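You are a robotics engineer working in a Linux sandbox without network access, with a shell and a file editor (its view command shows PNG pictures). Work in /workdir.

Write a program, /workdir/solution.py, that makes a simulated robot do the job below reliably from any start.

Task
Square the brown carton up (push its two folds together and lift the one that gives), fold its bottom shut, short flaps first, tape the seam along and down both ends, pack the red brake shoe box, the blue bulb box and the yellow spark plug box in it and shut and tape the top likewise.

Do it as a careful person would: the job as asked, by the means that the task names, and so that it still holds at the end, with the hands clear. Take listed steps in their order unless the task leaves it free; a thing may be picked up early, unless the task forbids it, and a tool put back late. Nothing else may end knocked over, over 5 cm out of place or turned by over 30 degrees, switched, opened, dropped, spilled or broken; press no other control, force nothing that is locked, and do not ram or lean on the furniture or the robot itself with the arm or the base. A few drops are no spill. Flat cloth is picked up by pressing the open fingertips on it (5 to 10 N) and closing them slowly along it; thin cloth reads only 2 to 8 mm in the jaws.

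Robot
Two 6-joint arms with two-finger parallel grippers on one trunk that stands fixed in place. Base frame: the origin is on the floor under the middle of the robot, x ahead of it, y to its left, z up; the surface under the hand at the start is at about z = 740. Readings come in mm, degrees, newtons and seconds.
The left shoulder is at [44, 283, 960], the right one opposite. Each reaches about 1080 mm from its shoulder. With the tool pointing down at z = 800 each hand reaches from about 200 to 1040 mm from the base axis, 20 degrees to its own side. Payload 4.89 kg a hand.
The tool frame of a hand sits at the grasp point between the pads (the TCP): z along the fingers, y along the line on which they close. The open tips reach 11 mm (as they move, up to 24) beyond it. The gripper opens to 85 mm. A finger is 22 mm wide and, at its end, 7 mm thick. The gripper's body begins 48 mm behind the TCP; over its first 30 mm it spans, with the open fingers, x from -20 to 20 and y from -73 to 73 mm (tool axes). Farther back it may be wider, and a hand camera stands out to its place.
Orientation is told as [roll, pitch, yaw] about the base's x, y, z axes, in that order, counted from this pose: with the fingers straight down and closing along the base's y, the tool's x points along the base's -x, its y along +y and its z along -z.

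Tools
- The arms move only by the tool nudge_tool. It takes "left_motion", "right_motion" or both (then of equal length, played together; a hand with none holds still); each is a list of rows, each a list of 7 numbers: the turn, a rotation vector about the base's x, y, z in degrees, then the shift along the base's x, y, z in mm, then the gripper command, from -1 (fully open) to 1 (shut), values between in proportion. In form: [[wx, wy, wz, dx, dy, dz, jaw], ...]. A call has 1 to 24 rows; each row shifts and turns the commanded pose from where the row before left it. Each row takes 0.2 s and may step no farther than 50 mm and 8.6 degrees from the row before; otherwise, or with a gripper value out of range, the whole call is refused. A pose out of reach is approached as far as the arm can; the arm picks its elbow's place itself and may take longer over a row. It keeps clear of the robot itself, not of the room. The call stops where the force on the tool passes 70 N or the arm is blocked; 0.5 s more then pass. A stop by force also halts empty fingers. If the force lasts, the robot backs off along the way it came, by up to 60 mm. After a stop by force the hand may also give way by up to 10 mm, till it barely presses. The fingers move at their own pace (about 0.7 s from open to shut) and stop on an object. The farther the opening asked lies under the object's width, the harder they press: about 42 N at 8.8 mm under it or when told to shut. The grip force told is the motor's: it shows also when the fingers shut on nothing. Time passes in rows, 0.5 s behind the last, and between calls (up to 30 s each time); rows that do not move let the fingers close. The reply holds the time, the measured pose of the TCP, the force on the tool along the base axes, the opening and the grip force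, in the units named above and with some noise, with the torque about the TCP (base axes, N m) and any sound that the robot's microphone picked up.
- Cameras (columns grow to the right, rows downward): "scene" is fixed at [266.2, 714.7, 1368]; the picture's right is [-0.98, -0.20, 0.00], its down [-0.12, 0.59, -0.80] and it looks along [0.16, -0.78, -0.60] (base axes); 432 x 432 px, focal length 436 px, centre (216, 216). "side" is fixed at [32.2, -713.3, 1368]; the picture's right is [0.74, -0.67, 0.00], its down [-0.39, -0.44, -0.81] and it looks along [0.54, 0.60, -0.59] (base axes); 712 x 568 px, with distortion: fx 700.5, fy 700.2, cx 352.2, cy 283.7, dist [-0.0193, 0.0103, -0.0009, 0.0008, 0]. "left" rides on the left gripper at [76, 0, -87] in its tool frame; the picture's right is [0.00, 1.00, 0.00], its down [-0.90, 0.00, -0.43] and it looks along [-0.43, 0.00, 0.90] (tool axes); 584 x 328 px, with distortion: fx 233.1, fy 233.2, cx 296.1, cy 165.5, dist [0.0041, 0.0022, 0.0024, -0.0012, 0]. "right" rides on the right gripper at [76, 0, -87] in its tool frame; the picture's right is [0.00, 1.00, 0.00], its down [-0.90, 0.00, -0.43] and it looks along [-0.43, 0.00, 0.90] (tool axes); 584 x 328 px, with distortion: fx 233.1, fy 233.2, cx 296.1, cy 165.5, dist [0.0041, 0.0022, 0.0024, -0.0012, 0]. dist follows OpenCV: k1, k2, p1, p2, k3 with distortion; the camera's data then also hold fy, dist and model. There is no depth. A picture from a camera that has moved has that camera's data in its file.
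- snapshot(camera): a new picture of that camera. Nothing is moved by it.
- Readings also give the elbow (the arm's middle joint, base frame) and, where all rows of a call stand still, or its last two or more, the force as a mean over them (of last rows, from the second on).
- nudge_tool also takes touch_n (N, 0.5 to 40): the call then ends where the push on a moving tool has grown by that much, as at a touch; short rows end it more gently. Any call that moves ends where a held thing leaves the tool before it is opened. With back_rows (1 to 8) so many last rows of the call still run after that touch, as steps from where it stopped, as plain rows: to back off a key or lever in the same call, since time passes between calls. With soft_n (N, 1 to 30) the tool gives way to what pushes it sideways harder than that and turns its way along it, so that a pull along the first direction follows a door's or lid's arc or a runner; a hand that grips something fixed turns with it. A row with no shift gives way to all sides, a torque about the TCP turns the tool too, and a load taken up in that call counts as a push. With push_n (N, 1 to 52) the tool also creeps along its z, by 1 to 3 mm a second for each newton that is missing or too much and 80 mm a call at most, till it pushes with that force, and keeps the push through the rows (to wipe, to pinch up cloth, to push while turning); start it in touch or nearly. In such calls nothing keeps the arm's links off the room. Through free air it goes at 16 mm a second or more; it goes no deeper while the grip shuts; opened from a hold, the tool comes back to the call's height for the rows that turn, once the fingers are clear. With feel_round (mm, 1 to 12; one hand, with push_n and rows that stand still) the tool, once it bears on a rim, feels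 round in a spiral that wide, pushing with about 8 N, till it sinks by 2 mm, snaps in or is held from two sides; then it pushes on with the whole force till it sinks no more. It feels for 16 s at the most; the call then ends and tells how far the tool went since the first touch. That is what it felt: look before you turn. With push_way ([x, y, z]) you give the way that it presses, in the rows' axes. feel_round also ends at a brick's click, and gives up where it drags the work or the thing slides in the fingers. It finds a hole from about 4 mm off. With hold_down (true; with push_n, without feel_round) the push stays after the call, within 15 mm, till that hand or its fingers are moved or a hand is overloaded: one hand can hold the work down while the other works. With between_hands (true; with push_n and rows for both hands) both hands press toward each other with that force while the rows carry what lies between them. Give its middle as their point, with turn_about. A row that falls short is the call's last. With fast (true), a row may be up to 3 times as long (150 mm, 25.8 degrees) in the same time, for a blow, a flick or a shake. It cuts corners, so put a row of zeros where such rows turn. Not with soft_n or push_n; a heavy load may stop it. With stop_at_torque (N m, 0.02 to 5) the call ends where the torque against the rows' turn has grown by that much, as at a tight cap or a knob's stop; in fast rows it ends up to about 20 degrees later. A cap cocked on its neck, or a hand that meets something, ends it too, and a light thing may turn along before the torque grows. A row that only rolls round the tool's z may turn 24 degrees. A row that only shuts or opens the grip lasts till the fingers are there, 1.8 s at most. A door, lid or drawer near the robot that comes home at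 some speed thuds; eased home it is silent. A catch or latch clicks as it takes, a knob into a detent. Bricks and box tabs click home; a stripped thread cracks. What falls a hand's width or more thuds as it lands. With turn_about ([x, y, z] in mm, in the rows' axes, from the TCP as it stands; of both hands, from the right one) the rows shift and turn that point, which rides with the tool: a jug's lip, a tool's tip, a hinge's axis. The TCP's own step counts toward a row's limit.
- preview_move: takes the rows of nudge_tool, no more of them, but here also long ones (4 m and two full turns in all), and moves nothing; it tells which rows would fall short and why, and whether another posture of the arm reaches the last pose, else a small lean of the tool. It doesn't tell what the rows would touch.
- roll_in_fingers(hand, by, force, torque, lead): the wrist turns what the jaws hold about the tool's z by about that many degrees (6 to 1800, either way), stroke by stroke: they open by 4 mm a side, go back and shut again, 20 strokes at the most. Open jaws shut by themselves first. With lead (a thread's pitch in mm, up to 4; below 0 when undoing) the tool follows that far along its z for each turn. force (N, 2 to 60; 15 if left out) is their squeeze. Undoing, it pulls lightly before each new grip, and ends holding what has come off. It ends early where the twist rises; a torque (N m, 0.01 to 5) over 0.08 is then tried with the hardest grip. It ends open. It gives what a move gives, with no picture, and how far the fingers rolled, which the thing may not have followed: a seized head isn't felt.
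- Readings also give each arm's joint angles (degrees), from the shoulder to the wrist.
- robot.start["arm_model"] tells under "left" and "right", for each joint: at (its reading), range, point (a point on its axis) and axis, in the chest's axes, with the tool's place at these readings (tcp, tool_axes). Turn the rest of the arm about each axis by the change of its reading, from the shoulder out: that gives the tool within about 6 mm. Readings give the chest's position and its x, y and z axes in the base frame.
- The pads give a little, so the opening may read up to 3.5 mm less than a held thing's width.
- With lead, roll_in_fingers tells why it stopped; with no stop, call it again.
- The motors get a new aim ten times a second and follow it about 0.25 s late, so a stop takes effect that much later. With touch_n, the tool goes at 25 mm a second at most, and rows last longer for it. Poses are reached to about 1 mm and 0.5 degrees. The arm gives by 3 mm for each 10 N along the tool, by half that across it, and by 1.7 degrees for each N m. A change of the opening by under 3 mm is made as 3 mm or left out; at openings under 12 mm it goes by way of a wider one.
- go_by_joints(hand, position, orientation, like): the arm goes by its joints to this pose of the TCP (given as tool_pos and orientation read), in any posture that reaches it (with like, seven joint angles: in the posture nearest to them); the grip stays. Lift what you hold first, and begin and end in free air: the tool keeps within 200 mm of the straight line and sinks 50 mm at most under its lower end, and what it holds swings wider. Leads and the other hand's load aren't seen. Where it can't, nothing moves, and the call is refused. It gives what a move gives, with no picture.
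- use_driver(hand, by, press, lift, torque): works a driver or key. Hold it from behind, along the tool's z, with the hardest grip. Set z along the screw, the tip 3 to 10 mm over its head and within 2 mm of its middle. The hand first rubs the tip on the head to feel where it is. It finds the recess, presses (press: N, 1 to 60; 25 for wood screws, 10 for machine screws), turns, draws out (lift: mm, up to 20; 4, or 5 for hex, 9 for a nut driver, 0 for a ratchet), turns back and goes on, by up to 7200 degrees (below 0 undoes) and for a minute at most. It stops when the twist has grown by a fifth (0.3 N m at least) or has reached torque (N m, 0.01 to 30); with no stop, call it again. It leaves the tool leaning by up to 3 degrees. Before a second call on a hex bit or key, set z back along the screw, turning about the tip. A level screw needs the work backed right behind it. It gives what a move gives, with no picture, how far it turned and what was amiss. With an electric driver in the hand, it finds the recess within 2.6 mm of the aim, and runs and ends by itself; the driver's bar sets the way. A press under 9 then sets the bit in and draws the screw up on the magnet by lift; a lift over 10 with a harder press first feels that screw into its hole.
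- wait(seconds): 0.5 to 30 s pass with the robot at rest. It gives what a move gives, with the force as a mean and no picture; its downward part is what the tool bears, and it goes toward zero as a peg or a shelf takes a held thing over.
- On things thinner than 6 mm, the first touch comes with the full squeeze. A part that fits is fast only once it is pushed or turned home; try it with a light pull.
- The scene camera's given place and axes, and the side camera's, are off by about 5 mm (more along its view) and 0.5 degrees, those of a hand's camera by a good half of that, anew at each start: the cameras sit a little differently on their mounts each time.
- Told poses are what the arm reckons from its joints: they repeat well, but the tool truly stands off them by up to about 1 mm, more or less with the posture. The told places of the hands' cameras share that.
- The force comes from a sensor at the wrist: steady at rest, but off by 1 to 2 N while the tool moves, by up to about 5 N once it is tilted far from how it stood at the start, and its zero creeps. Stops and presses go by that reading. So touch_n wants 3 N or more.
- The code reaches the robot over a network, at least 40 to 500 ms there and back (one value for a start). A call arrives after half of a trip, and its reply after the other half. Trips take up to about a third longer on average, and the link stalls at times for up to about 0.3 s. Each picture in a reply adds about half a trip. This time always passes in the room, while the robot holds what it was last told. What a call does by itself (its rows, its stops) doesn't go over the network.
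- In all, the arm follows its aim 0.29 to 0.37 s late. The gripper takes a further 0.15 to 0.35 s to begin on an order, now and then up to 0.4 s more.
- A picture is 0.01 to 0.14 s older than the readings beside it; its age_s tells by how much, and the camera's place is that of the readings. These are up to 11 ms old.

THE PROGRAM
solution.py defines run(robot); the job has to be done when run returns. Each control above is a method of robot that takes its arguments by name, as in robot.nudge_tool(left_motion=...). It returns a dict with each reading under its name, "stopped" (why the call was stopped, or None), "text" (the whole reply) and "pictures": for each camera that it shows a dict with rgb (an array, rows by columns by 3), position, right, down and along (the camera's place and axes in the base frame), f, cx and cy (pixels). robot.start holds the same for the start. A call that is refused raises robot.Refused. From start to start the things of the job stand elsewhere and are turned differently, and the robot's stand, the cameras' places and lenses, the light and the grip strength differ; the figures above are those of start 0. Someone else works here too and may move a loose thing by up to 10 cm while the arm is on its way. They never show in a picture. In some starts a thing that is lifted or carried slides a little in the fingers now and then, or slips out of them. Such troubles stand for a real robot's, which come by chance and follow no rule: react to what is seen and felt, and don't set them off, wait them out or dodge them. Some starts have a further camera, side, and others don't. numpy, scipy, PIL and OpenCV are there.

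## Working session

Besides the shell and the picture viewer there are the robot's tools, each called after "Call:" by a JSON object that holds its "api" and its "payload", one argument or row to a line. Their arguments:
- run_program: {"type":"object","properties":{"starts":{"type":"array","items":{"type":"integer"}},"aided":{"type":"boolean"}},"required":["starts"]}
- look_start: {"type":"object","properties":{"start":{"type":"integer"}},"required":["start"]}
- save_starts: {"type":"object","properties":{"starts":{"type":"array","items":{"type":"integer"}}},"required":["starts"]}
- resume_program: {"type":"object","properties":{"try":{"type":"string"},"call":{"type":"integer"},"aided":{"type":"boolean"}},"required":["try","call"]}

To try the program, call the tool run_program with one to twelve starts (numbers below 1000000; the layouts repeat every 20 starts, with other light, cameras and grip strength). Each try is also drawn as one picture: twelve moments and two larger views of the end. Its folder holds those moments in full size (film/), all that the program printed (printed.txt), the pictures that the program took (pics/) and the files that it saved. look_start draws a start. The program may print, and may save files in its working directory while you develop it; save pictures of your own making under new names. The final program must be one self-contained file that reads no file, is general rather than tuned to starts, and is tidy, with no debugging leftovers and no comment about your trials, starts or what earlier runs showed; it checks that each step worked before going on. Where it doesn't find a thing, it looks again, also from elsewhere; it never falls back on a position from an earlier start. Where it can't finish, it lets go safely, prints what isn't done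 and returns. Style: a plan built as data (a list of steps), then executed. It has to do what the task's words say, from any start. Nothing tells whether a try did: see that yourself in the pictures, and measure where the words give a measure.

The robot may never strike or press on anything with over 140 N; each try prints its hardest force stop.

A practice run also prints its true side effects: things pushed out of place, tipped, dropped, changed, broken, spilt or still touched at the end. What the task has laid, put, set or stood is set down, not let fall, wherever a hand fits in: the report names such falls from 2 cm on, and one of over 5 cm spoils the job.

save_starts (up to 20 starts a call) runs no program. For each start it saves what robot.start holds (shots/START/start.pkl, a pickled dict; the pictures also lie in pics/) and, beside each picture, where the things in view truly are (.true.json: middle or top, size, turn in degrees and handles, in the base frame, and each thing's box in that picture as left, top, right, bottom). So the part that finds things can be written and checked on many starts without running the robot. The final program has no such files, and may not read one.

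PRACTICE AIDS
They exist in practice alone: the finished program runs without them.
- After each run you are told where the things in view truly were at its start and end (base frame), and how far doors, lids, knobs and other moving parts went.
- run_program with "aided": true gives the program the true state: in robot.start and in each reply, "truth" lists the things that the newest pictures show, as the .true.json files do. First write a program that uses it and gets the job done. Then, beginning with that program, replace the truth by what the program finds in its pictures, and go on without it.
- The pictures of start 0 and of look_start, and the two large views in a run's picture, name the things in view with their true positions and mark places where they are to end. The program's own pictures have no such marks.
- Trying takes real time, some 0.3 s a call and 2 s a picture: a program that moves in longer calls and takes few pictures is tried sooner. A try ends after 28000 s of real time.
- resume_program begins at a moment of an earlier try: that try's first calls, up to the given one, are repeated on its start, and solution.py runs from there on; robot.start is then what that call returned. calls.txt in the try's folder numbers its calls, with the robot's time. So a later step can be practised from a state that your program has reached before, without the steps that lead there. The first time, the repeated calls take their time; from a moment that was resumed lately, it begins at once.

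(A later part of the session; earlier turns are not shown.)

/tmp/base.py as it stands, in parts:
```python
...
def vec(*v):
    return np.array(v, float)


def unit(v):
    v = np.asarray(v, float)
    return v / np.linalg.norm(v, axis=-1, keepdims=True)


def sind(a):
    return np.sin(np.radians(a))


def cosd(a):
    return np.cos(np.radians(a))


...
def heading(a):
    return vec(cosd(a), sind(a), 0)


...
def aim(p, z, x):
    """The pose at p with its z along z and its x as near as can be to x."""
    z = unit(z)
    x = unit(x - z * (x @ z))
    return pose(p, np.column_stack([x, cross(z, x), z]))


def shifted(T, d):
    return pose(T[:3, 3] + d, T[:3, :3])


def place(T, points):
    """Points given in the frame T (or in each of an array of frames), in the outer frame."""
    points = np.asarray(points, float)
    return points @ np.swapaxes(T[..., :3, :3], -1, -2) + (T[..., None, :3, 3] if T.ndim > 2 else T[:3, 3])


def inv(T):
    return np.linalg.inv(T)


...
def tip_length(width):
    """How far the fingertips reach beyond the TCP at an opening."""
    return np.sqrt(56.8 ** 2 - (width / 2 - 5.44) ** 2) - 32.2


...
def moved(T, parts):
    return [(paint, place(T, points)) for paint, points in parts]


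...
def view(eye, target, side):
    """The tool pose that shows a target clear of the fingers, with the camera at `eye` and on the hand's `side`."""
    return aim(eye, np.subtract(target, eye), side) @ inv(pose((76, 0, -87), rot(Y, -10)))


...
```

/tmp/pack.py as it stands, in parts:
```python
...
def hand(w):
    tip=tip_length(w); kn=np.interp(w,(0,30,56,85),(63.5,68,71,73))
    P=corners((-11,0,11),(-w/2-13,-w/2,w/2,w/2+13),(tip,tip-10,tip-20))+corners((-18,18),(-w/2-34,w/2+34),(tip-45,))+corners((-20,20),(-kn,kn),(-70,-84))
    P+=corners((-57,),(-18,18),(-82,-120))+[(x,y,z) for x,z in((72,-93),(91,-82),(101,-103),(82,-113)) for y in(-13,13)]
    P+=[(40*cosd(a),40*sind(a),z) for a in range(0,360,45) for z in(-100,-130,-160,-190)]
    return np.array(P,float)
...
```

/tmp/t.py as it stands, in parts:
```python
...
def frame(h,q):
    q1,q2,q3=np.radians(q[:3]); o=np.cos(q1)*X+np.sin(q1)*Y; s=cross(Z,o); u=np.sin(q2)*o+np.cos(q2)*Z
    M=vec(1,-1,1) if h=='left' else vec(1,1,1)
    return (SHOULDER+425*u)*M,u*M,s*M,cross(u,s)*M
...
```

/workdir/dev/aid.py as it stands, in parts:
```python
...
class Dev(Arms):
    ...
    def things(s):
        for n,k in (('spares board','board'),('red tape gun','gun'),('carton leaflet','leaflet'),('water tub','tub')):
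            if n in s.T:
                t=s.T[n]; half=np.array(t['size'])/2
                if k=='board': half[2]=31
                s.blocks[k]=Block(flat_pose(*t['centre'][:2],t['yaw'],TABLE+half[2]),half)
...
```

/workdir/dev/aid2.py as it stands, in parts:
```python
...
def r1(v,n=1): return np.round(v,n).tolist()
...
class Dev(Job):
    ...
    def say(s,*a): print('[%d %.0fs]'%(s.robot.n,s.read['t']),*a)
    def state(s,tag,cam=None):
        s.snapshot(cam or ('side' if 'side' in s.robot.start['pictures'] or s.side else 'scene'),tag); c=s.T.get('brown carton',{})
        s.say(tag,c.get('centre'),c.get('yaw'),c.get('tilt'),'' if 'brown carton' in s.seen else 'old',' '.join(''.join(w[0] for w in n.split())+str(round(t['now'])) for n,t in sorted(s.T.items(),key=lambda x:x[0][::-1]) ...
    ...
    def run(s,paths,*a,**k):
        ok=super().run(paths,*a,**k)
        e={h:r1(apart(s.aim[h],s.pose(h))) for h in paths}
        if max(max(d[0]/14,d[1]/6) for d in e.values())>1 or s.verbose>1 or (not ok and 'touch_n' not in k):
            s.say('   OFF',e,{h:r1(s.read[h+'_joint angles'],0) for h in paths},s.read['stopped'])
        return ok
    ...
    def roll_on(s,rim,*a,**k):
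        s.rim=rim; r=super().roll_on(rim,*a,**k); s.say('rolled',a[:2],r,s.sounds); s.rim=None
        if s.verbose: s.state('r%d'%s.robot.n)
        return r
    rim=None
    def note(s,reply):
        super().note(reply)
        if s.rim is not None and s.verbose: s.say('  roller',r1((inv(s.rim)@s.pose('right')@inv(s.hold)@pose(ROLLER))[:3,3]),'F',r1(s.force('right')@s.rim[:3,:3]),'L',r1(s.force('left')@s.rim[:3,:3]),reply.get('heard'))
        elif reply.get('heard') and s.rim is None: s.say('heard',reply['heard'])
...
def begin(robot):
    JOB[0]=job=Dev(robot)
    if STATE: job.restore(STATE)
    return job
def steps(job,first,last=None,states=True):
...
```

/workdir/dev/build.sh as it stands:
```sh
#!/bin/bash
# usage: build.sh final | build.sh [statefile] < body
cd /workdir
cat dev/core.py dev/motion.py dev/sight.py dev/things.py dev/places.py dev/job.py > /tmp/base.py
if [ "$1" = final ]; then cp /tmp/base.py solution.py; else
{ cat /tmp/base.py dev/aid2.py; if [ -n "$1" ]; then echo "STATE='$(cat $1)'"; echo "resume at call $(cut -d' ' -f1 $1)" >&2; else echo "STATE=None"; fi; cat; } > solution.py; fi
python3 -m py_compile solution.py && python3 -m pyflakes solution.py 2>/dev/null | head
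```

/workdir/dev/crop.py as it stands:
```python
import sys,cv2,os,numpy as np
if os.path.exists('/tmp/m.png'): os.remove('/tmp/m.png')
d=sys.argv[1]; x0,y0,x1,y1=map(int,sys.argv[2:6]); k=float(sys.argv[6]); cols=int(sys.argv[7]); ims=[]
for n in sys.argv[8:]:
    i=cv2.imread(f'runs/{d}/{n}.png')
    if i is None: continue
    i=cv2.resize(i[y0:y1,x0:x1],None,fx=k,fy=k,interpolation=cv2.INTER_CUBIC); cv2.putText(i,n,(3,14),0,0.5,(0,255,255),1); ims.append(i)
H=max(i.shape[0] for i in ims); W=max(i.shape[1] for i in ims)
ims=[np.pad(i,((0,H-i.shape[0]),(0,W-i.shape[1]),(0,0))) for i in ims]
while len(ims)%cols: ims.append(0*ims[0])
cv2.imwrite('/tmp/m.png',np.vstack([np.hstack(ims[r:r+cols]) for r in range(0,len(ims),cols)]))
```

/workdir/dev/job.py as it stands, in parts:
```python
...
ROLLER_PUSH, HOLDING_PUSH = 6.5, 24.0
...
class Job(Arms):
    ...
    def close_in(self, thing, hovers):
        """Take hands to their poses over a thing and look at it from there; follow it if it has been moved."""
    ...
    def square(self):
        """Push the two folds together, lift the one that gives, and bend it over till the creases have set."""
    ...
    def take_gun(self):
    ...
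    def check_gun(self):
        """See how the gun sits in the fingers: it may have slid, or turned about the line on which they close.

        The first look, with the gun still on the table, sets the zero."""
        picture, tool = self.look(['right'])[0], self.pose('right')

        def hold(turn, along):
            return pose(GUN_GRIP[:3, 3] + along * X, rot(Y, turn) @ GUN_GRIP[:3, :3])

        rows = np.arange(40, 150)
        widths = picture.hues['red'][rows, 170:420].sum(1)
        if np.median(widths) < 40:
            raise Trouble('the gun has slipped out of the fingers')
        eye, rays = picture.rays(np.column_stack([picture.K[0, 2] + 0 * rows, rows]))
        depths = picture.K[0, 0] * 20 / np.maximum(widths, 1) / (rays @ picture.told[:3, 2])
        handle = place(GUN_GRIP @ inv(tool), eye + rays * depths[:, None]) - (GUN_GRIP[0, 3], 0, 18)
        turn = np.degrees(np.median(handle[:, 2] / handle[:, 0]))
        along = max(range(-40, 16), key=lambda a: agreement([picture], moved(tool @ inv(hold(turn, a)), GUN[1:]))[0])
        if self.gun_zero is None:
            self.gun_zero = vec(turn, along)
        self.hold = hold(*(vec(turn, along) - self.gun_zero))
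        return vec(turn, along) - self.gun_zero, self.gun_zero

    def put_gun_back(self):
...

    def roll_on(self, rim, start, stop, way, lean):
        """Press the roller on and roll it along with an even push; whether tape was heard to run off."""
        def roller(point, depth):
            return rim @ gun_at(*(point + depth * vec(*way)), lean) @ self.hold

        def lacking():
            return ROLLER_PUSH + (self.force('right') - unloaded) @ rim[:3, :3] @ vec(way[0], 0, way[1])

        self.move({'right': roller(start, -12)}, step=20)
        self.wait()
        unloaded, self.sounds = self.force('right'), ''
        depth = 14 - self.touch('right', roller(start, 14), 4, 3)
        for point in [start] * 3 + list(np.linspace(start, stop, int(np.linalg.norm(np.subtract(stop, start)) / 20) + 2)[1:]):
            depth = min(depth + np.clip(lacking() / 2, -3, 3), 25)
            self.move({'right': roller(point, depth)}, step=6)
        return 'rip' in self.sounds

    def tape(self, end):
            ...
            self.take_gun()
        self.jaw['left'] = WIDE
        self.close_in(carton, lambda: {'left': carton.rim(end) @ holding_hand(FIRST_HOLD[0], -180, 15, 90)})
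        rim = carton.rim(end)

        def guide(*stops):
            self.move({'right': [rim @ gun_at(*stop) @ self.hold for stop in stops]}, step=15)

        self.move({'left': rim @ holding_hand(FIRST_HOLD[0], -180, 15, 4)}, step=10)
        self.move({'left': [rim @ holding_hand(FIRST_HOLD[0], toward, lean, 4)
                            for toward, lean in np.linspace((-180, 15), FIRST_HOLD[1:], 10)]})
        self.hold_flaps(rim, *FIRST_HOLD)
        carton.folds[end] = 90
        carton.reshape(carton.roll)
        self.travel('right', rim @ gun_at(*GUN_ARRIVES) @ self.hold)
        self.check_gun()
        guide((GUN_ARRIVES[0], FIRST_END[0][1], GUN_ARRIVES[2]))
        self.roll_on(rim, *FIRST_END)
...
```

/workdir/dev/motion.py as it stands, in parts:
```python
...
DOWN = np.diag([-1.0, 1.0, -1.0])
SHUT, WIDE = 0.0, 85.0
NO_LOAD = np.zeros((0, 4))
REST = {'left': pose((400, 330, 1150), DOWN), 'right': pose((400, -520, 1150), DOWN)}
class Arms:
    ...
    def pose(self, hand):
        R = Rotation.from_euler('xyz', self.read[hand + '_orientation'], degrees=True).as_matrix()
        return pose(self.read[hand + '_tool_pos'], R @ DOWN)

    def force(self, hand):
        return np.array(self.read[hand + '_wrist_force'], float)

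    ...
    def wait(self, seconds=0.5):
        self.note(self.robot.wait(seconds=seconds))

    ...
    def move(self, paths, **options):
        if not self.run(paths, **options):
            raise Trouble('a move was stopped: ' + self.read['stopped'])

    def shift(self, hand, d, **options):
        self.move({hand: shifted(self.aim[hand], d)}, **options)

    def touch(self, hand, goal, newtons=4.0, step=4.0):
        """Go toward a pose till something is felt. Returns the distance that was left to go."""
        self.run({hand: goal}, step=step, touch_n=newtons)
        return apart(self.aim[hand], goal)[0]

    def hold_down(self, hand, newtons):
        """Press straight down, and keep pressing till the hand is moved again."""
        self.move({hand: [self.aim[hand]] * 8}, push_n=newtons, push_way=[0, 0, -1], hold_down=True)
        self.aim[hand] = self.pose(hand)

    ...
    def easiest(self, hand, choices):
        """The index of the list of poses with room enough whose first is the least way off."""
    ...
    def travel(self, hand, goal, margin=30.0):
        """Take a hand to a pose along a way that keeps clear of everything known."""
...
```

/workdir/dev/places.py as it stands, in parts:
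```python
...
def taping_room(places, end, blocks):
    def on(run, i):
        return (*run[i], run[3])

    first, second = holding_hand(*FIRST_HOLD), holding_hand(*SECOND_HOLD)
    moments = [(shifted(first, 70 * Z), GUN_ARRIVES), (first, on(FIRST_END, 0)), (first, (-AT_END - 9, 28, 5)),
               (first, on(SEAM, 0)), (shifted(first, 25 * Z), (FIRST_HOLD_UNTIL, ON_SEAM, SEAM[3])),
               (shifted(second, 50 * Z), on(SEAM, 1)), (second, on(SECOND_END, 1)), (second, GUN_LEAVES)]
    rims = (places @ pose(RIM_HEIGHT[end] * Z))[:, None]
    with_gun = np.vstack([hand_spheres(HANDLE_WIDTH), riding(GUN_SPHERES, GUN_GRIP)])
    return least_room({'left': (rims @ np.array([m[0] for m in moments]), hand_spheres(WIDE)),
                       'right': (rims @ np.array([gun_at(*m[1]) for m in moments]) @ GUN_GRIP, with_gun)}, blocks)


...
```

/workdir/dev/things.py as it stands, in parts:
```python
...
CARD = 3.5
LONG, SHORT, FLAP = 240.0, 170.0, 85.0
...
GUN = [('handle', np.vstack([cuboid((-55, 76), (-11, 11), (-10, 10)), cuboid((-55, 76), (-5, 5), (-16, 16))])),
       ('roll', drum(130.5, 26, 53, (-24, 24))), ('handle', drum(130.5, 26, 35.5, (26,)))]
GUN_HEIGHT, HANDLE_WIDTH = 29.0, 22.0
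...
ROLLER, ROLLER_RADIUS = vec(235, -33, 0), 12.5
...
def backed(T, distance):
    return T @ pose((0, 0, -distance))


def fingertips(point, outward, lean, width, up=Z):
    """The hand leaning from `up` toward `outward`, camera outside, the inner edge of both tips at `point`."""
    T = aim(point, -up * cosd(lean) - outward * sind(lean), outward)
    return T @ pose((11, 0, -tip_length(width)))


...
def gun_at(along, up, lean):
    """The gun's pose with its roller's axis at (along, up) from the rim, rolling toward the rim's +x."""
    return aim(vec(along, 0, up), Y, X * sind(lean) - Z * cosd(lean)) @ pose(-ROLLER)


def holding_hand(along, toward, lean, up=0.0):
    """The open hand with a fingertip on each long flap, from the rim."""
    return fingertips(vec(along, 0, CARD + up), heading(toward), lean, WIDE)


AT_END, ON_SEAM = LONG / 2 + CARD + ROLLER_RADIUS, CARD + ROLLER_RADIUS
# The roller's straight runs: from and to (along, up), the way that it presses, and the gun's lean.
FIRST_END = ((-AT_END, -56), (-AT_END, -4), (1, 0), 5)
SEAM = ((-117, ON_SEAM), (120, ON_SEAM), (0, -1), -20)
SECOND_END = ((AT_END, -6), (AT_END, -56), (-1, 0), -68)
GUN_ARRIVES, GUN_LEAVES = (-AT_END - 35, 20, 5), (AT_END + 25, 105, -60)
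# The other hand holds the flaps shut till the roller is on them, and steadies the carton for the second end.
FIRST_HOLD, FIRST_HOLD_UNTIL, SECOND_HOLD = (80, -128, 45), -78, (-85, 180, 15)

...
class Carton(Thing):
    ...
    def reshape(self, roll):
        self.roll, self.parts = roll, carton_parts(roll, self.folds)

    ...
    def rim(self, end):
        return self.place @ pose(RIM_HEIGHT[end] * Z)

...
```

```bash
cd /workdir; head -32 runs/041_start14/printed.txt | cut -c1-200; ls runs/041_start14/*.png | tr '\n' ' '; python3 dev/crop.py 041_start14 230 150 470 380 2.5 3 $(cd runs/041_start14; ls r1*.png s5.png | sed 's/.png//')
```

```text
[96 218s] == 5 tape the bottom
[98 224s]   fit tape gun (349, -622, 8) q0.80 n10275 err [-0.8, 1.1] -0.1
[102 231s] gun in hand [0.0, 0.0] [3.21, 2.0] true [-0.1, -1.7, 0.6] w 22.0
[104 234s] gun in hand [-4.1, 0.0] [3.21, 2.0] true [-4.0, -2.9, 0.5] w 22.0
[106 239s]   fit carton (456, -204, -128) q0.96 n38524 err [1.1, -0.0] -0.1
[109 247s]    OFF {'left': [14.5, 1.7]} {'left': [46.0, 32.0, 0.0, 104.0, 178.0, 69.0, -23.0]} None
[110 250s]    OFF {'left': [14.6, 1.4]} {'left': [46.0, 31.0, 0.0, 104.0, 177.0, 69.0, -23.0]} None
[113 256s] gun in hand [-4.7, 2.0] [3.21, 2.0] true [-4.8, -3.5, 0.5] w 22.0
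[115 260s]   roller [-149.2, -0.2, -56.4] F [2.6, -5.1, -2.1] L [0.3, 4.6, 23.1] None
[116 261s]   roller [-149.1, -0.7, -56.1] F [2.7, -5.0, -2.1] L [0.4, 4.7, 22.9] None
[117 264s]   roller [-137.0, 0.7, -56.4] F [1.5, -4.9, -2.3] L [0.1, 4.6, 23.2] None
[118 265s]   roller [-134.9, -0.6, -56.4] F [-2.7, -5.0, -2.0] L [0.8, 4.5, 23.1] None
[119 266s]   roller [-133.7, -1.1, -56.8] F [-3.0, -5.3, -1.9] L [1.0, 4.4, 23.0] None
[120 267s]   roller [-133.5, -1.2, -56.7] F [-2.8, -5.0, -2.2] L [0.8, 4.5, 22.8] None
[121 269s]   roller [-133.1, -1.5, -39.2] F [-2.8, -5.3, -4.1] L [1.2, 4.3, 23.1] None
[122 270s]   roller [-132.9, -1.3, -22.9] F [-2.7, -5.3, -3.7] L [1.1, 4.6, 23.0] None
[123 272s]   roller [-131.9, -1.7, -4.6] F [-2.5, -5.5, -3.5] L [0.8, 4.5, 23.0] None
[123 272s] rolled ((-136.0, -56), (-136.0, -4)) False 
[124 272s] r123 [374.0, -143.0, 876.0] -127.0 90  bw88 lw92 rw92 bbf90 lbf90 rbf90 fbf90 btf-7 rtf0 ftf9
[126 277s]   roller [-113.0, -0.9, 27.1] F [2.3, -4.6, -2.3] L [-0.1, 4.4, 22.9] None
[127 278s]   roller [-113.0, -1.1, 27.0] F [2.3, -4.6, -2.4] L [0.8, 4.3, 22.9] None
[128 280s]   roller [-113.0, -0.6, 20.1] F [2.5, -5.3, -2.1] L [0.3, 4.0, 23.1] None
[129 281s]   roller [-117.1, -0.7, 19.9] F [3.3, -5.3, 5.1] L [0.0, 4.5, 22.9] None
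[130 282s]   roller [-117.1, -0.7, 19.9] F [3.3, -5.3, 5.3] L [0.3, 4.3, 22.9] None
[131 283s]   roller [-117.1, -0.8, 19.9] F [3.0, -4.9, 4.1] L [0.4, 4.3, 23.0] None
[132 285s]   roller [-98.6, -0.8, 19.9] F [1.9, -4.6, 1.4] L [-0.1, 4.0, 23.1] None
[133 287s]   roller [-80.1, -0.8, 19.7] F [1.5, -5.4, 4.7] L [0.1, 4.3, 22.4] None
[133 287s] rolled ((-117, 16.0), (-78, 16.0)) False 
[134 287s] r133 [373.0, -142.0, 875.0] -127.0 90  bw88 lw92 rw92 bbf90 lbf90 rbf90 fbf90 btf-7 rtf0 ftf9
[135 289s] heard rip
[138 294s]   roller [-79.0, 0.0, 30.3] F [2.2, -4.5, -1.7] L [-0.5, 2.3, 3.0] None
[139 295s]   roller [-79.1, 0.1, 30.2] F [2.1, -4.6, -0.7] L [-0.4, 2.4, 2.5] None
runs/041_start14/c098r.png runs/041_start14/c102r.png runs/041_start14/c104r.png runs/041_start14/c106l.png runs/041_start14/c113r.png runs/041_start14/c173r.png runs/041_start14/c178r.png runs/041_start14/film.png runs/041_start14/r123.png runs/041_start14/r133.png runs/041_start14/r153.png runs/041_start14/r167.png runs/041_start14/s5.png 
```

View /tmp/m.png

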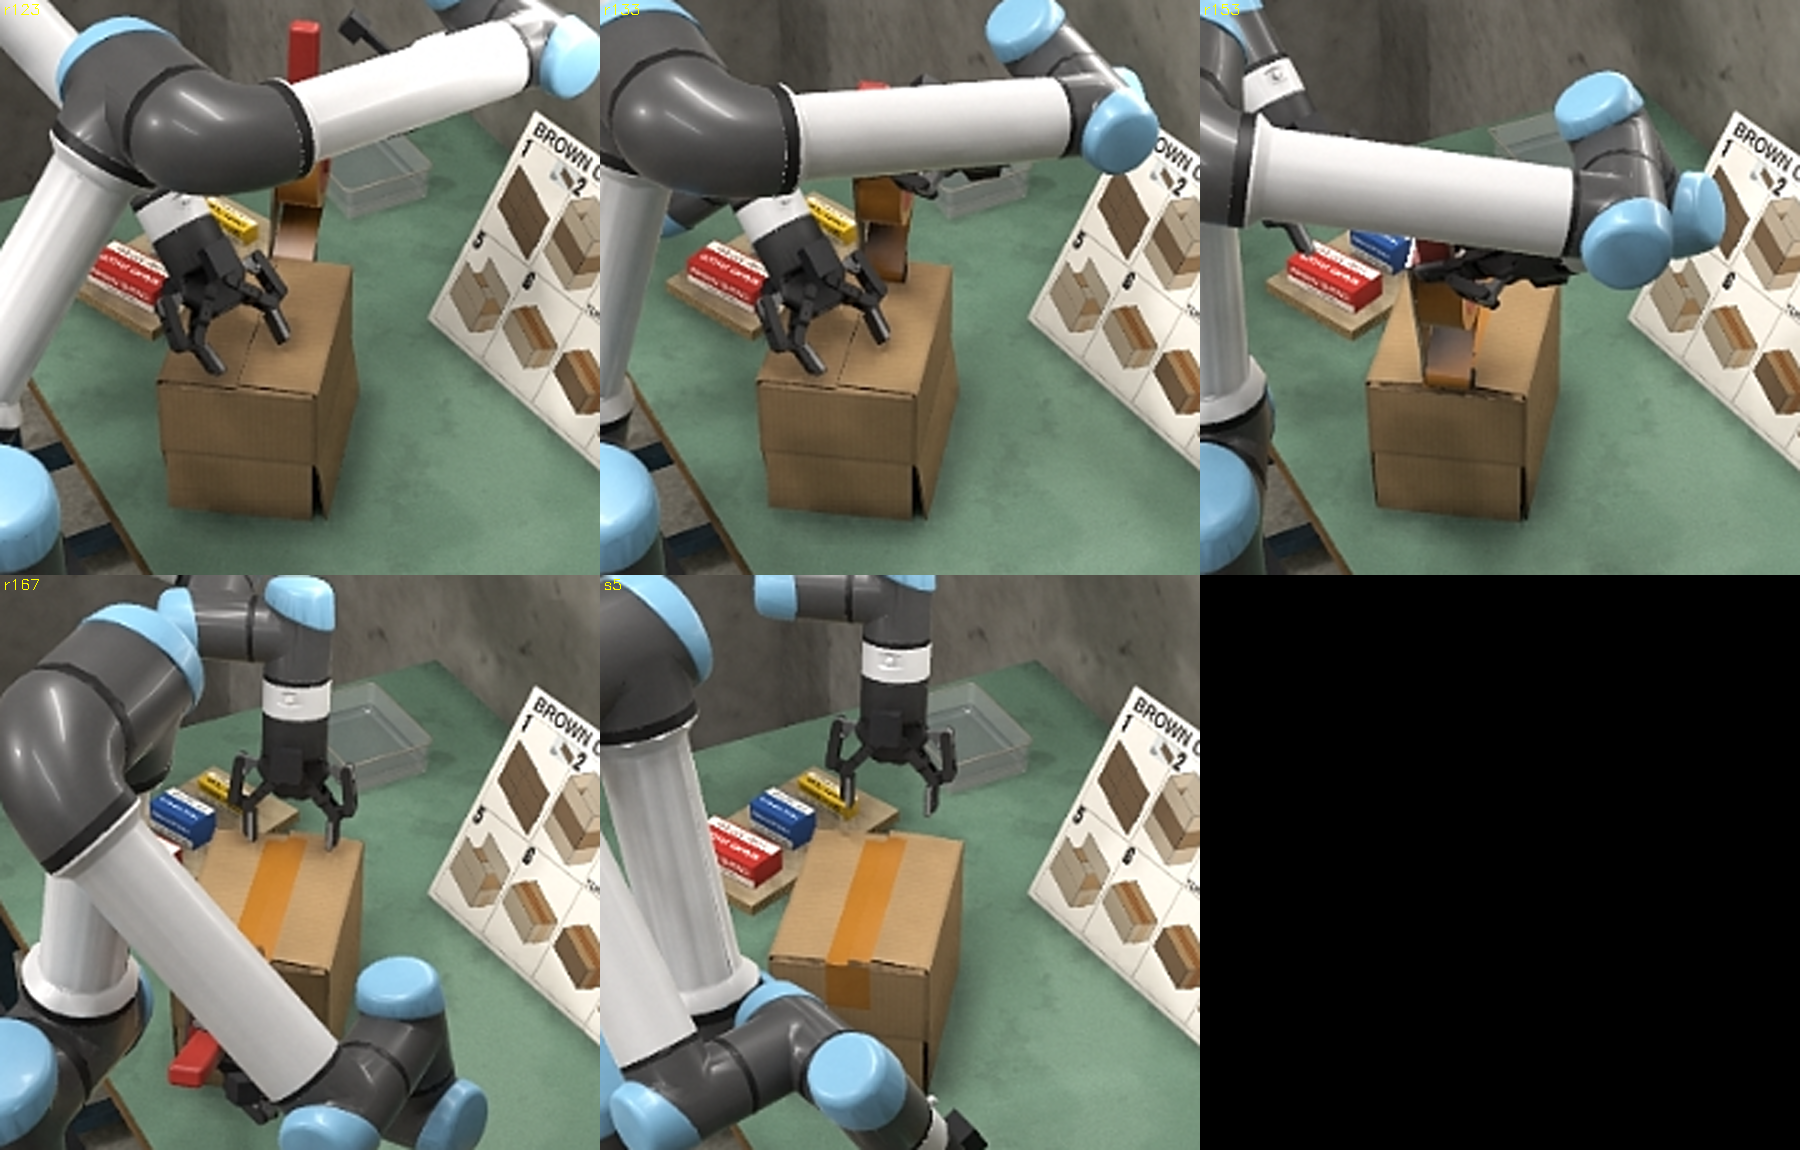

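```bash
cd /workdir
python3 - <<'E'
p='dev/things.py'; s=open(p).read()
s=s.replace("""    \"\"\"The open hand with a fingertip on each long flap, from the rim.\"\"\"
    return fingertips(vec(along, 0, CARD + up), heading(toward), lean, WIDE)""","""    \"\"\"The open hand with the lower edge of a fingertip on each long flap, from the rim.\"\"\"
    return fingertips(vec(along, 0, CARD + up), heading(toward), lean, WIDE) @ pose(-FINGER * X)""")
s=s.replace("return T @ pose((11, 0, -tip_length(width)))","return T @ pose((FINGER / 2, 0, -tip_length(width)))")
open(p,'w').write(s)
p='dev/motion.py'; s=open(p).read()
s=s.replace("SHUT, WIDE = 0.0, 85.0\n","SHUT, WIDE, FINGER = 0.0, 85.0, 22.0\n")
open(p,'w').write(s)
p='dev/job.py'; s=open(p).read()
s=s.replace("-180, 15, 4)}","-180, 15, 10)}").replace("toward, lean, 4)","toward, lean, 10)")
open(p,'w').write(s)
p='dev/aid2.py'; s=open(p).read()
s=s.replace("    rim=None\n","""    rim=None
    def hold_flaps(s,rim,*a):
        super().hold_flaps(rim,*a); s.say('held',r1((inv(rim@holding_hand(*a))@s.pose('left'))[:3,3]@holding_hand(*a)[:3,:3].T))
        if s.verbose: s.state('h%d'%s.robot.n)
""")
open(p,'w').write(s)
E
dev/build.sh runs/040_start14/state5.txt <<'E'
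def run(robot):
    job=begin(robot); job.verbose=1; job.gun.parts=moved(pose(GUN_HEIGHT * Z), GUN); steps(job,5)
E
```

```text
resume at call 96
```

Call:
{"api": "resume_program", "payload": {
  "try": "040_start14",
  "call": 96,
  "aided": true
}}

```text
start 14: the program ran to its end; ended at 369 s after 87 calls; force stops 0; side effects: none; picture: runs/042_start14/film.png
truly, at the start (base frame, mm): brown carton middle [433.0, -199.0, 742.0], turned -92.0 degrees; red brake shoe box middle [424.0, 138.0, 776.0], turned 115.0 degrees; brown carton inside top [388.0, -197.0, 828.0], turned -92.0 degrees; blue bulb box middle [508.0, 170.0, 780.0], turned 111.0 degrees; yellow spark plug box middle [587.0, 201.0, 771.0], turned 108.0 degrees; spares board middle [508.0, 170.0, 749.0], turned 111.0 degrees; brown carton back top flap middle [520.0, -372.0, 752.0], turned to 0.0 degrees (shut 90.0, open 0.0); brown carton right top flap middle [515.0, -407.0, 745.0], turned to -0.0 degrees (shut 90.0, open 0.0); brown carton back wall middle [426.0, -368.0, 752.0], turned to 178.0 degrees (shut 90.0, open 0.0); brown carton right wall middle [425.0, -404.0, 745.0], turned to 2.0 degrees (shut 90.0, open 0.0); brown carton front top flap middle [526.0, -202.0, 742.0], turned to 0.0 degrees (shut 90.0, open 0.0); brown carton left top flap middle [524.0, -167.0, 749.0], turned to 0.0 degrees (shut 90.0, open 0.0); water tub middle [816.0, 250.0, 767.0], turned -90.0 degrees; brown carton left wall middle [434.0, -163.0, 749.0], turned to 2.0 degrees (shut 90.0, open 0.0); brown carton back bottom flap middle [333.0, -365.0, 752.0], turned to 0.0 degrees (shut 90.0, open 0.0); brown carton right bottom flap middle [335.0, -400.0, 745.0], turned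 to -0.0 degrees (shut 90.0, open 0.0)
truly, at the end (base frame, mm): brown carton middle [398.0, -129.0, 876.0], turned -127.0 degrees; red brake shoe box middle [424.0, 138.0, 776.0], turned 115.0 degrees; brown carton inside top [466.0, -182.0, 921.0], turned -127.0 degrees; blue bulb box middle [508.0, 170.0, 780.0], turned 111.0 degrees; yellow spark plug box middle [587.0, 201.0, 771.0], turned 108.0 degrees; brown carton left bottom flap middle [512.0, -120.0, 924.0], turned to 88.5 degrees (shut 90.0, open 0.0); brown carton back bottom flap middle [506.0, -216.0, 953.0], turned to 53.4 degrees (shut 90.0, open 0.0); brown carton front bottom flap middle [425.0, -150.0, 953.0], turned to 53.4 degrees (shut 90.0, open 0.0); brown carton left wall middle [540.0, -87.0, 876.0], turned to 88.6 degrees (shut 90.0, open 0.0); red tape gun middle [443.0, -592.0, 769.0], turned 8.0 degrees; brown carton right bottom flap middle [418.0, -246.0, 924.0], turned to 88.5 degrees (shut 90.0, open 0.0); brown carton back wall middle [533.0, -237.0, 876.0], turned to 91.4 degrees (shut 90.0, open 0.0); brown carton right wall middle [391.0, -280.0, 876.0], turned to 88.6 degrees (shut 90.0, open 0.0); brown carton left top flap middle [540.0, -87.0, 787.0], turned to -0.0 degrees (shut 90.0, open 0.0); brown carton back top flap middle [533.0, -237.0, 783.0], turned to 0.4 degrees (shut 90.0, open 0.0); brown carton right top flap middle [391.0, -280.0, 787.0], turned to -0.0 degrees (shut 90.0, open 0.0)
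truly, parts that move: brown carton back top flap turns from 90 (shut) to 0 (open) degrees: 0 at the start, 0 to 1.1 on the way, 0.4 at the end; brown carton right top flap turns from 90 (shut) to 0 (open) degrees: -0 at the start, -0 to -0 on the way, -0 at the end; brown carton back wall turns from 90 (shut) to 0 (open) degrees: 178 at the start, 87.9 to 178 on the way, 91.4 at the end; brown carton right wall turns from 90 (shut) to 0 (open) degrees: 2 at the start, 2 to 92.1 on the way, 88.6 at the end; brown carton front top flap turns from 90 (shut) to 0 (open) degrees: 0 at the start, 0 to 1.7 on the way, 0.8 at the end; brown carton left top flap turns from 90 (shut) to 0 (open) degrees: 0 at the start, 0 to 0 on the way, -0 at the end; brown carton left wall turns from 90 (shut) to 0 (open) degrees: 2 at the start, 2 to 92.1 on the way, 88.6 at the end; brown carton back bottom flap turns from 90 (shut) to 0 (open) degrees: 0 at the start, 0 to 90.3 on the way, 53.4 at the end
2] L [-0.7, 2.4, 2.0] None
[142 297s]   roller [-79.0, 0.1, 21.2] F [1.3, -5.1, 5.0] L [-0.9, 2.1, 2.0] None
[143 299s]   roller [-78.8, -0.2, 21.1] F [1.5, -4.9, 5.1] L [-0.4, 2.2, 2.3] None
[144 300s]   roller [-60.8, 0.3, 20.8] F [1.5, -5.7, 4.8] L [-0.5, 2.4, 1.9] None
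[145 302s]   roller [-41.9, 0.3, 20.4] F [1.1, -5.3, 7.7] L [-0.5, 2.3, 1.9] None
[146 304s]   roller [-20.5, 0.7, 20.5] F [1.4, -5.1, 2.8] L [-0.6, 2.3, 1.7] None
[147 306s]   roller [-2.9, 0.7, 20.6] F [1.0, -6.0, 7.7] L [-0.2, 2.2, 1.9] None
[148 307s]   roller [19.1, 1.2, 20.4] F [1.2, -4.9, 2.2] L [-0.3, 1.9, 2.0] None
[149 309s]   roller [36.9, 1.1, 19.8] F [1.3, -5.3, 8.1] L [-0.5, 2.4, 2.1] None
[150 311s]   roller [58.4, 1.2, 19.9] F [1.5, -5.0, 2.3] L [-0.3, 2.2, 2.2] None
[151 313s]   roller [75.4, 1.8, 19.8] F [1.0, -5.3, 8.1] L [-0.5, 2.3, 2.1] None
[152 314s]   roller [98.0, 2.1, 19.6] F [1.7, -5.1, 2.7] L [-0.2, 2.1, 1.9] None
[153 316s]   roller [115.3, 1.8, 19.3] F [1.3, -4.6, 8.7] L [-0.4, 2.3, 2.2] None
[153 316s] rolled ((-78, 16.0), (120, 16.0)) False 
[154 316s] r153 [359.0, -159.0, 879.0] -117.0 90  bw88 lw92 rw92 bbf90 lbf90 rbf90 fbf40 ltf0 rtf0 ftf2
[158 327s] held [0.1, 0.6, -3.5]
[159 327s] h158 [396.0, -128.0, 876.0] -127.0 90  bw92 lw88 rw88 bbf90 lbf90 rbf90 fbf90 btf1 ltf0 ftf0
[161 332s]   roller [146.8, 0.8, -7.7] F [2.9, -6.2, -3.5] L [0.4, -1.0, 23.3] None
[162 334s]   roller [146.8, 0.8, -7.7] F [2.7, -6.2, -3.1] L [0.2, -0.9, 23.0] None
[163 336s]   roller [121.0, 1.1, -7.8] F [3.8, -5.9, -3.3] L [0.5, -0.9, 23.3] None
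[164 338s]   roller [118.2, 1.3, -8.7] F [4.0, -5.6, -3.1] L [0.1, -0.6, 23.0] None
[165 339s]   roller [117.4, 0.9, -8.8] F [6.5, -5.6, -3.2] L [0.3, -0.5, 23.3] rip
[166 340s]   roller [116.7, 0.3, -9.8] F [7.9, -5.7, -3.8] L [0.4, -0.6, 23.1] None
[167 342s]   roller [116.4, 0.0, -25.8] F [9.6, -6.1, -2.8] L [-0.0, -0.6, 23.2] rip
[168 343s]   roller [116.2, -0.0, -42.6] F [9.7, -6.0, -2.7] L [-0.4, -0.7, 23.4] rip
[169 345s]   roller [116.3, 0.7, -59.4] F [8.0, -5.9, -2.8] L [-0.4, -0.6, 22.7] None
[169 345s] rolled ((136.0, -6), (136.0, -56)) True ripriprip
[170 345s] r169 [396.0, -129.0, 876.0] -127.0 90  bw92 lw88 rw88 bbf90 lbf90 rbf90 fbf90 btf1 ltf0 ftf0
[171 350s] heard snap
[177 360s] gun in hand [-2.0, 0.0] [3.24, 1.0] true [-2.2, -2.5, 0.5] w 22.0
[182 368s]   fit tape gun (352, -621, 8) q0.80 n10259 err [-0.5, 0.5] -0.4
[183 368s] s5 [398.0, -129.0, 876.0] -127.0 90  bw91 lw89 rw89 bbf53 lbf88 rbf88 fbf53 btf0 ltf0 ftf1
```

```bash
cd /workdir; head -42 runs/042_start14/printed.txt | cut -c1-200;  python3 dev/crop.py 042_start14 230 150 470 380 2 4 $(cd runs/042_start14; ls h1*.png r1*.png s5.png | sed 's/.png//')
```

```text
[96 218s] == 5 tape the bottom
[98 224s]   fit tape gun (350, -621, 8) q0.80 n10298 err [0.0, 1.3] -0.1
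[102 231s] gun in hand [0.0, 0.0] [3.24, 1.0] true [-0.1, -1.3, 0.5] w 22.0
[104 234s] gun in hand [-2.3, 2.0] [3.24, 1.0] true [-2.0, -2.5, 0.7] w 22.0
[106 239s]   fit carton (455, -204, -128) q0.96 n35651 err [0.7, -0.4] -0.0
[110 249s] held [-0.3, 0.5, -1.8]
[111 249s] h110 [362.0, -157.0, 876.0] -117.0 90  bw88 lw92 rw92 bbf90 lbf90 rbf90 fbf90 btf0 rtf0 ftf1
[114 256s] gun in hand [-2.9, 3.0] [3.24, 1.0] true [-3.0, -2.6, 0.9] w 22.0
[116 260s]   roller [-148.1, -0.2, -55.4] F [2.7, -5.2, -2.0] L [0.3, 3.3, 23.8] None
[117 262s]   roller [-148.3, -0.3, -55.5] F [2.7, -5.2, -2.1] L [0.8, 3.3, 23.6] None
[118 264s]   roller [-142.1, -0.4, -56.2] F [1.3, -5.6, -2.4] L [0.8, 2.9, 23.9] None
[119 265s]   roller [-139.9, -0.8, -56.0] F [-2.0, -6.2, -2.5] L [1.0, 3.1, 23.7] None
[120 266s]   roller [-138.9, -1.1, -56.3] F [-2.1, -6.2, -2.7] L [1.1, 3.0, 23.8] None
[121 267s]   roller [-138.2, -0.8, -56.8] F [-3.1, -6.5, -1.9] L [0.9, 2.1, 23.7] None
[122 269s]   roller [-138.1, -1.0, -39.6] F [-2.7, -6.2, -4.1] L [1.0, 2.1, 24.0] None
[123 270s]   roller [-137.5, -0.6, -22.4] F [-2.5, -6.4, -3.4] L [1.4, 2.1, 23.6] None
[124 272s]   roller [-137.2, -0.4, -4.8] F [-2.1, -6.2, -3.8] L [1.3, 2.4, 23.4] None
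[124 272s] rolled ((-136.0, -56), (-136.0, -4)) False 
[125 272s] r124 [362.0, -157.0, 876.0] -117.0 90  bw88 lw92 rw92 bbf90 lbf90 rbf90 fbf90 btf1 rtf0 ftf0
[127 276s]   roller [-112.9, 0.8, 27.4] F [2.2, -4.9, -2.9] L [-0.1, 1.9, 23.7] None
[128 278s]   roller [-113.6, 0.9, 27.3] F [2.6, -5.1, -3.1] L [1.1, 2.2, 23.8] None
[129 280s]   roller [-113.3, 0.9, 21.3] F [2.6, -5.1, -2.2] L [0.9, 2.3, 23.8] None
[130 281s]   roller [-117.4, 0.1, 21.2] F [3.0, -5.1, 3.9] L [0.6, 2.8, 23.3] None
[131 282s]   roller [-117.4, 0.1, 21.2] F [3.3, -5.0, 3.9] L [0.8, 2.5, 23.4] None
[132 283s]   roller [-117.4, 0.1, 21.2] F [2.8, -5.2, 4.0] L [0.8, 2.7, 23.5] None
[133 285s]   roller [-99.8, 0.2, 21.2] F [1.6, -4.8, 1.4] L [0.9, 2.5, 23.8] None
[134 286s]   roller [-81.1, 0.1, 20.8] F [1.5, -5.5, 4.5] L [0.3, 2.7, 23.6] None
[134 286s] rolled ((-117, 16.0), (-78, 16.0)) False 
[135 286s] r134 [362.0, -157.0, 876.0] -117.0 90  bw88 lw92 rw92 bbf90 lbf90 rbf90 fbf90 btf1 rtf0 ftf0
[138 292s]   roller [-79.1, 1.0, 28.8] F [2.6, -4.7, -0.8] L [-0.8, 2.0, 2.1] None
[139 293s]   roller [-78.9, 0.8, 28.8] F [2.9, -4.6, -0.9] L [-0.3, 2.3, 2.2] None
[140 295s]   roller [-79.1, 0.2, 22.1] F [1.8, -5.9, 1.9] L [-0.2, 2.2, 2.2] None
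[141 296s]   roller [-79.0, 0.1, 21.2] F [1.6, -5.0, 5.2] L [-0.7, 2.4, 2.0] None
[142 297s]   roller [-79.0, 0.1, 21.2] F [1.3, -5.1, 5.0] L [-0.9, 2.1, 2.0] None
[143 299s]   roller [-78.8, -0.2, 21.1] F [1.5, -4.9, 5.1] L [-0.4, 2.2, 2.3] None
[144 300s]   roller [-60.8, 0.3, 20.8] F [1.5, -5.7, 4.8] L [-0.5, 2.4, 1.9] None
[145 302s]   roller [-41.9, 0.3, 20.4] F [1.1, -5.3, 7.7] L [-0.5, 2.3, 1.9] None
[146 304s]   roller [-20.5, 0.7, 20.5] F [1.4, -5.1, 2.8] L [-0.6, 2.3, 1.7] None
[147 306s]   roller [-2.9, 0.7, 20.6] F [1.0, -6.0, 7.7] L [-0.2, 2.2, 1.9] None
[148 307s]   roller [19.1, 1.2, 20.4] F [1.2, -4.9, 2.2] L [-0.3, 1.9, 2.0] None
[149 309s]   roller [36.9, 1.1, 19.8] F [1.3, -5.3, 8.1] L [-0.5, 2.4, 2.1] None
[150 311s]   roller [58.4, 1.2, 19.9] F [1.5, -5.0, 2.3] L [-0.3, 2.2, 2.2] None
```

View /tmp/m.png

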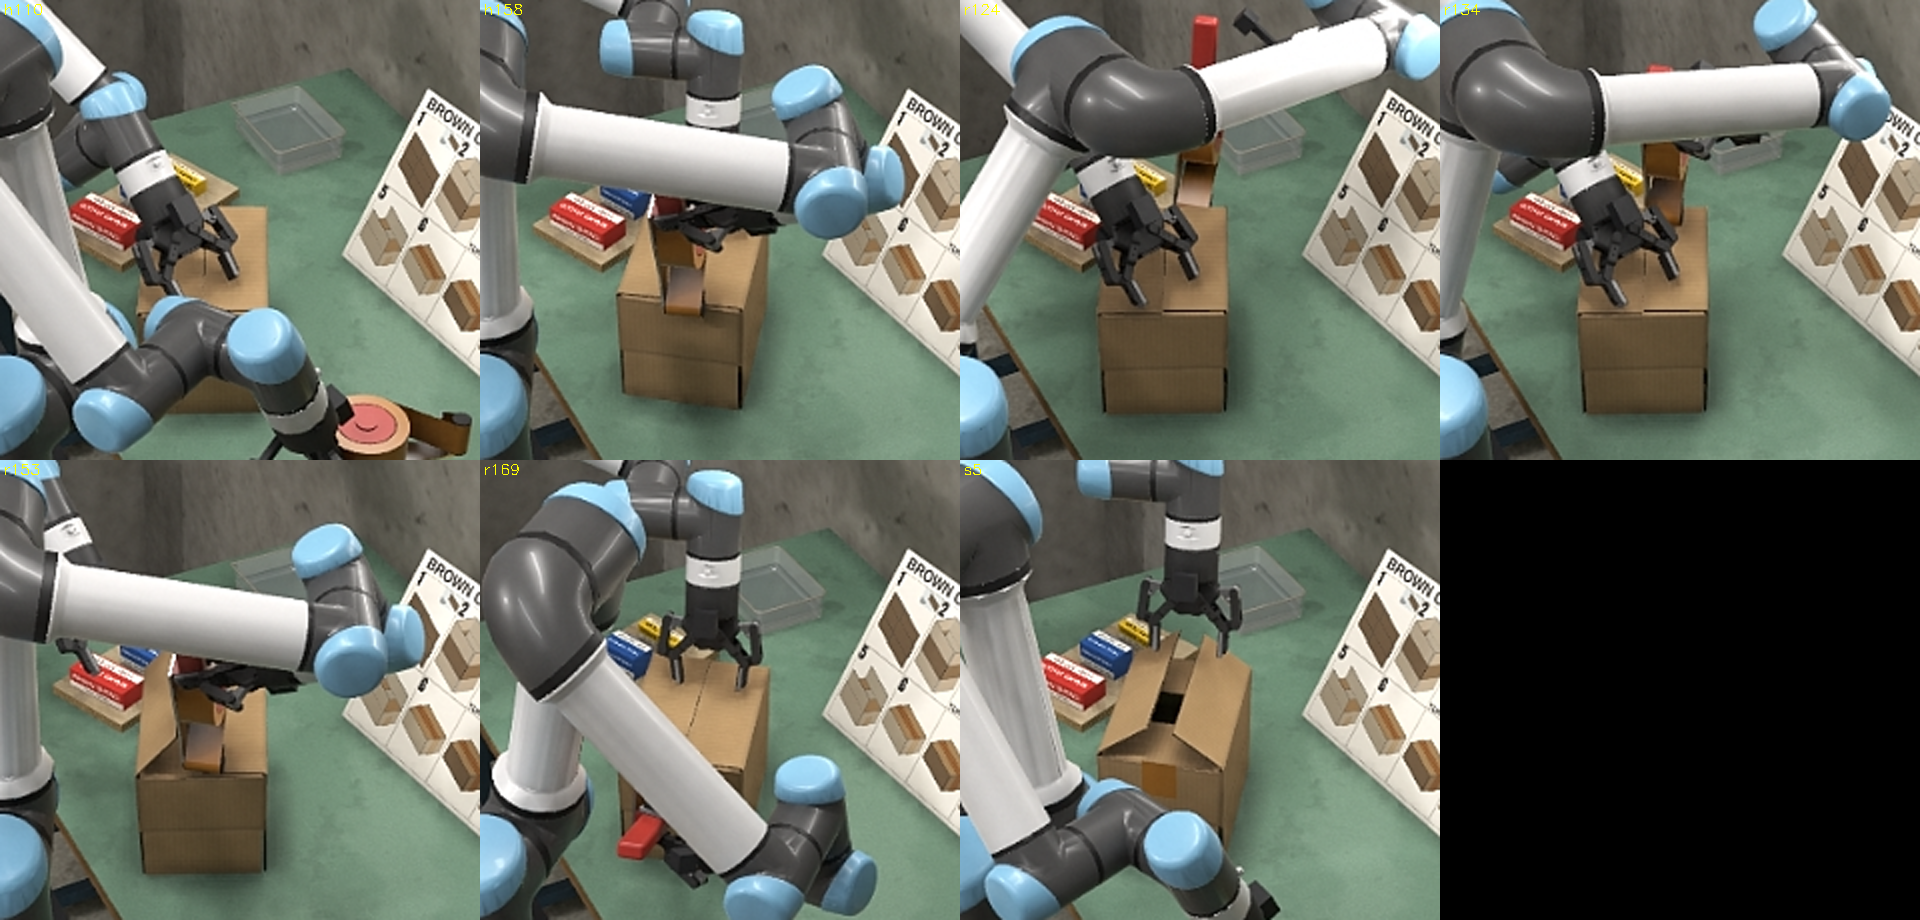

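```bash
cd /workdir
python3 - <<'E'
p='dev/things.py'; s=open(p).read()
a=s.index("def holding_hand"); b=s.index("AT_END, ON_SEAM")
s=s[:a]+'''def holding_hand(along, stagger, radius, lean, angle=90):
    """The pose (from the rim) and the opening that keep a fingertip on the same spot of each long flap as it shuts.

    The spots are `radius` from the hinges and `stagger` before and behind `along`, so that the hand can lean aside."""
    across = SHORT / 2 - radius * sind(angle) + CARD * cosd(angle)
    width = min(2 * np.hypot(stagger, across) - 7, WIDE)
    middle = vec(along, 0, radius * cosd(angle) + CARD * sind(angle))
    return fingertips(middle, -unit((across, stagger, 0)), lean, width) @ pose(-FINGER * X), width


'''+s[b:]
s=s.replace("FIRST_HOLD, FIRST_HOLD_UNTIL, SECOND_HOLD = (80, -128, 45), -78, (-85, 180, 15)","FIRST_HOLD, FIRST_HOLD_UNTIL, SECOND_HOLD = (80, 29, 62, 45), -78, (-85, 0, 44, 15)")
open(p,'w').write(s)
p='dev/places.py'; s=open(p).read()
s=s.replace("first, second = holding_hand(*FIRST_HOLD), holding_hand(*SECOND_HOLD)","first, second = holding_hand(*FIRST_HOLD)[0], holding_hand(*SECOND_HOLD)[0]")
open(p,'w').write(s)
p='dev/job.py'; s=open(p).read()
a=s.index("    def hold_flaps"); b=s.index("PLAN =")
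s=s[:a]+'''    def hold_flaps(self, rim, hold, angles):
        """Press both long flaps shut, and the carton on the table, with two fingertips of the left hand."""
        for angle in angles:
            T, self.jaw['left'] = holding_hand(*hold, angle)
            self.move({'left': rim @ T}, step=10)
        self.hold_down('left', HOLDING_PUSH)

    def look_down_on(self, thing, frame, hand, height):
        """Pictures of a thing from over a frame on it, with the hand turned as suits the arm."""
        def hover():
            views = [[view(place(frame(), (x, y, height)), frame()[:3, 3], heading(a))]
                     for x, y in ((0, 0), (-70, 0), (70, 0), (0, 70), (0, -70)) for a in range(0, 360, 45)]
            return {hand: views[self.easiest(hand, views)][0]}

        self.close_in(thing, hover)

    def roll(self, rim, start, stop, way, lean):
        """Press the roller on and roll it along with an even push; yields each place that it gets to."""
        def roller(point, depth):
            return rim @ gun_at(*(point + depth * vec(*way)), lean) @ self.hold

        def lacking():
            return ROLLER_PUSH + (self.force('right') - unloaded) @ rim[:3, :3] @ vec(way[0], 0, way[1])

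        self.move({'right': roller(start, -16)}, step=20)
        self.wait()
        unloaded, self.sounds = self.force('right'), ''
        depth = 14 - self.touch('right', roller(start, 14), 4, 3)
        self.move({'right': roller(start, depth)})
        for _ in range(6):
            if abs(lacking()) > 1.2:
                depth += np.clip(lacking() / 3, -2, 2)
                self.move({'right': roller(start, depth)})
        for point in np.linspace(start, stop, int(np.linalg.norm(np.subtract(stop, start)) / 20) + 2)[1:]:
            self.move({'right': roller(point, depth)}, step=6)
            depth += np.clip(lacking() / 5, -1.5, 1.5)
            yield point

    def tape(self, end):
        carton = self.carton

        def guide(*stops):
            self.move({'right': [rim @ gun_at(*stop) @ self.hold for stop in stops]}, step=15)

        self.jaw['left'] = WIDE
        self.close_in(carton, lambda: {'left': carton.rim(end) @ shifted(holding_hand(*FIRST_HOLD, 45)[0], 60 * Z)})
        self.hold_flaps(carton.rim(end), FIRST_HOLD, (45, 55, 64, 73, 82, 91))
        carton.folds[end] = 90
        carton.reshape(carton.roll)
        self.look_down_on(carton, lambda: carton.rim(end), 'right', 280)
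        rim = carton.rim(end)
        self.take_gun()
        self.travel('right', rim @ gun_at(*GUN_ARRIVES) @ self.hold)
        self.check_gun()
        guide((GUN_ARRIVES[0], FIRST_END[0][1], GUN_ARRIVES[2]))
        list(self.roll(rim, *FIRST_END))
        guide((-AT_END - 12, -4, 5), (-AT_END - 12, 32, 5))
        holding = True
        for along, _ in self.roll(rim, *SEAM):
            if holding and along > FIRST_HOLD_UNTIL - 5:
                self.shift('left', 25 * Z, step=10)
                self.move({'left': shifted(backed(self.aim['left'], 120), -60 * rim[:3, 1])})
                holding = False
        T, self.jaw['left'] = holding_hand(*SECOND_HOLD)
        self.travel('left', rim @ shifted(T, 50 * Z))
        self.hold_flaps(rim, SECOND_HOLD, [90])
        guide((120, ON_SEAM + 12, SEAM[3]), (AT_END + 16, ON_SEAM + 8, -45), (AT_END + 16, -6, SECOND_END[3]))
        list(self.roll(rim, *SECOND_END))
        self.sounds = ''
        guide((AT_END + 25, -56, SECOND_END[3]), GUN_LEAVES)
        self.shift('left', 60 * Z, step=15)
        self.put_gun_back()


'''+s[b:]
s=s.replace("self.hold = hold(*(vec(turn, along) - self.gun_zero))\n        return vec(turn, along) - self.gun_zero, self.gun_zero","turn, along = (turn, along) - self.gun_zero\n        self.hold = hold(turn, along if abs(along) > 6 else 0)\n        return vec(turn, along), self.gun_zero")
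open(p,'w').write(s)
p='dev/aid2.py'; s=open(p).read()
a=s.index("    def roll_on"); b=s.index("    def note")
s=s[:a]+'''    def roll(s,rim,*a):
        s.rim=rim; log=[]
        for p in super().roll(rim,*a):
            log.append(r1((inv(rim)@s.pose('right')@inv(s.hold)@pose(ROLLER))[:3,3],0)); yield p
        s.say('rolled',log[0],log[-1],s.sounds.count('rip')); s.rim=None
        if s.verbose: s.state('r%d'%s.robot.n)
    rim=None
    def hold_flaps(s,rim,hold,*a):
        super().hold_flaps(rim,hold,*a); T=holding_hand(*hold)[0]; s.say('held',r1((inv(rim)@s.pose('left')-T)[:3,3]))
        if s.verbose: s.state('h%d'%s.robot.n)
'''+s[b:]
s=s.replace("if s.rim is not None and s.verbose:","if s.rim is not None and s.verbose>1:").replace("or s.verbose>1 or","or s.verbose>2 or")
open(p,'w').write(s)
E
dev/build.sh runs/040_start14/state5.txt <<'E'
def run(robot):
    job=begin(robot); job.verbose=2; job.gun.parts=moved(pose(GUN_HEIGHT * Z), GUN); steps(job,5)
E
```

```text
resume at call 96
```

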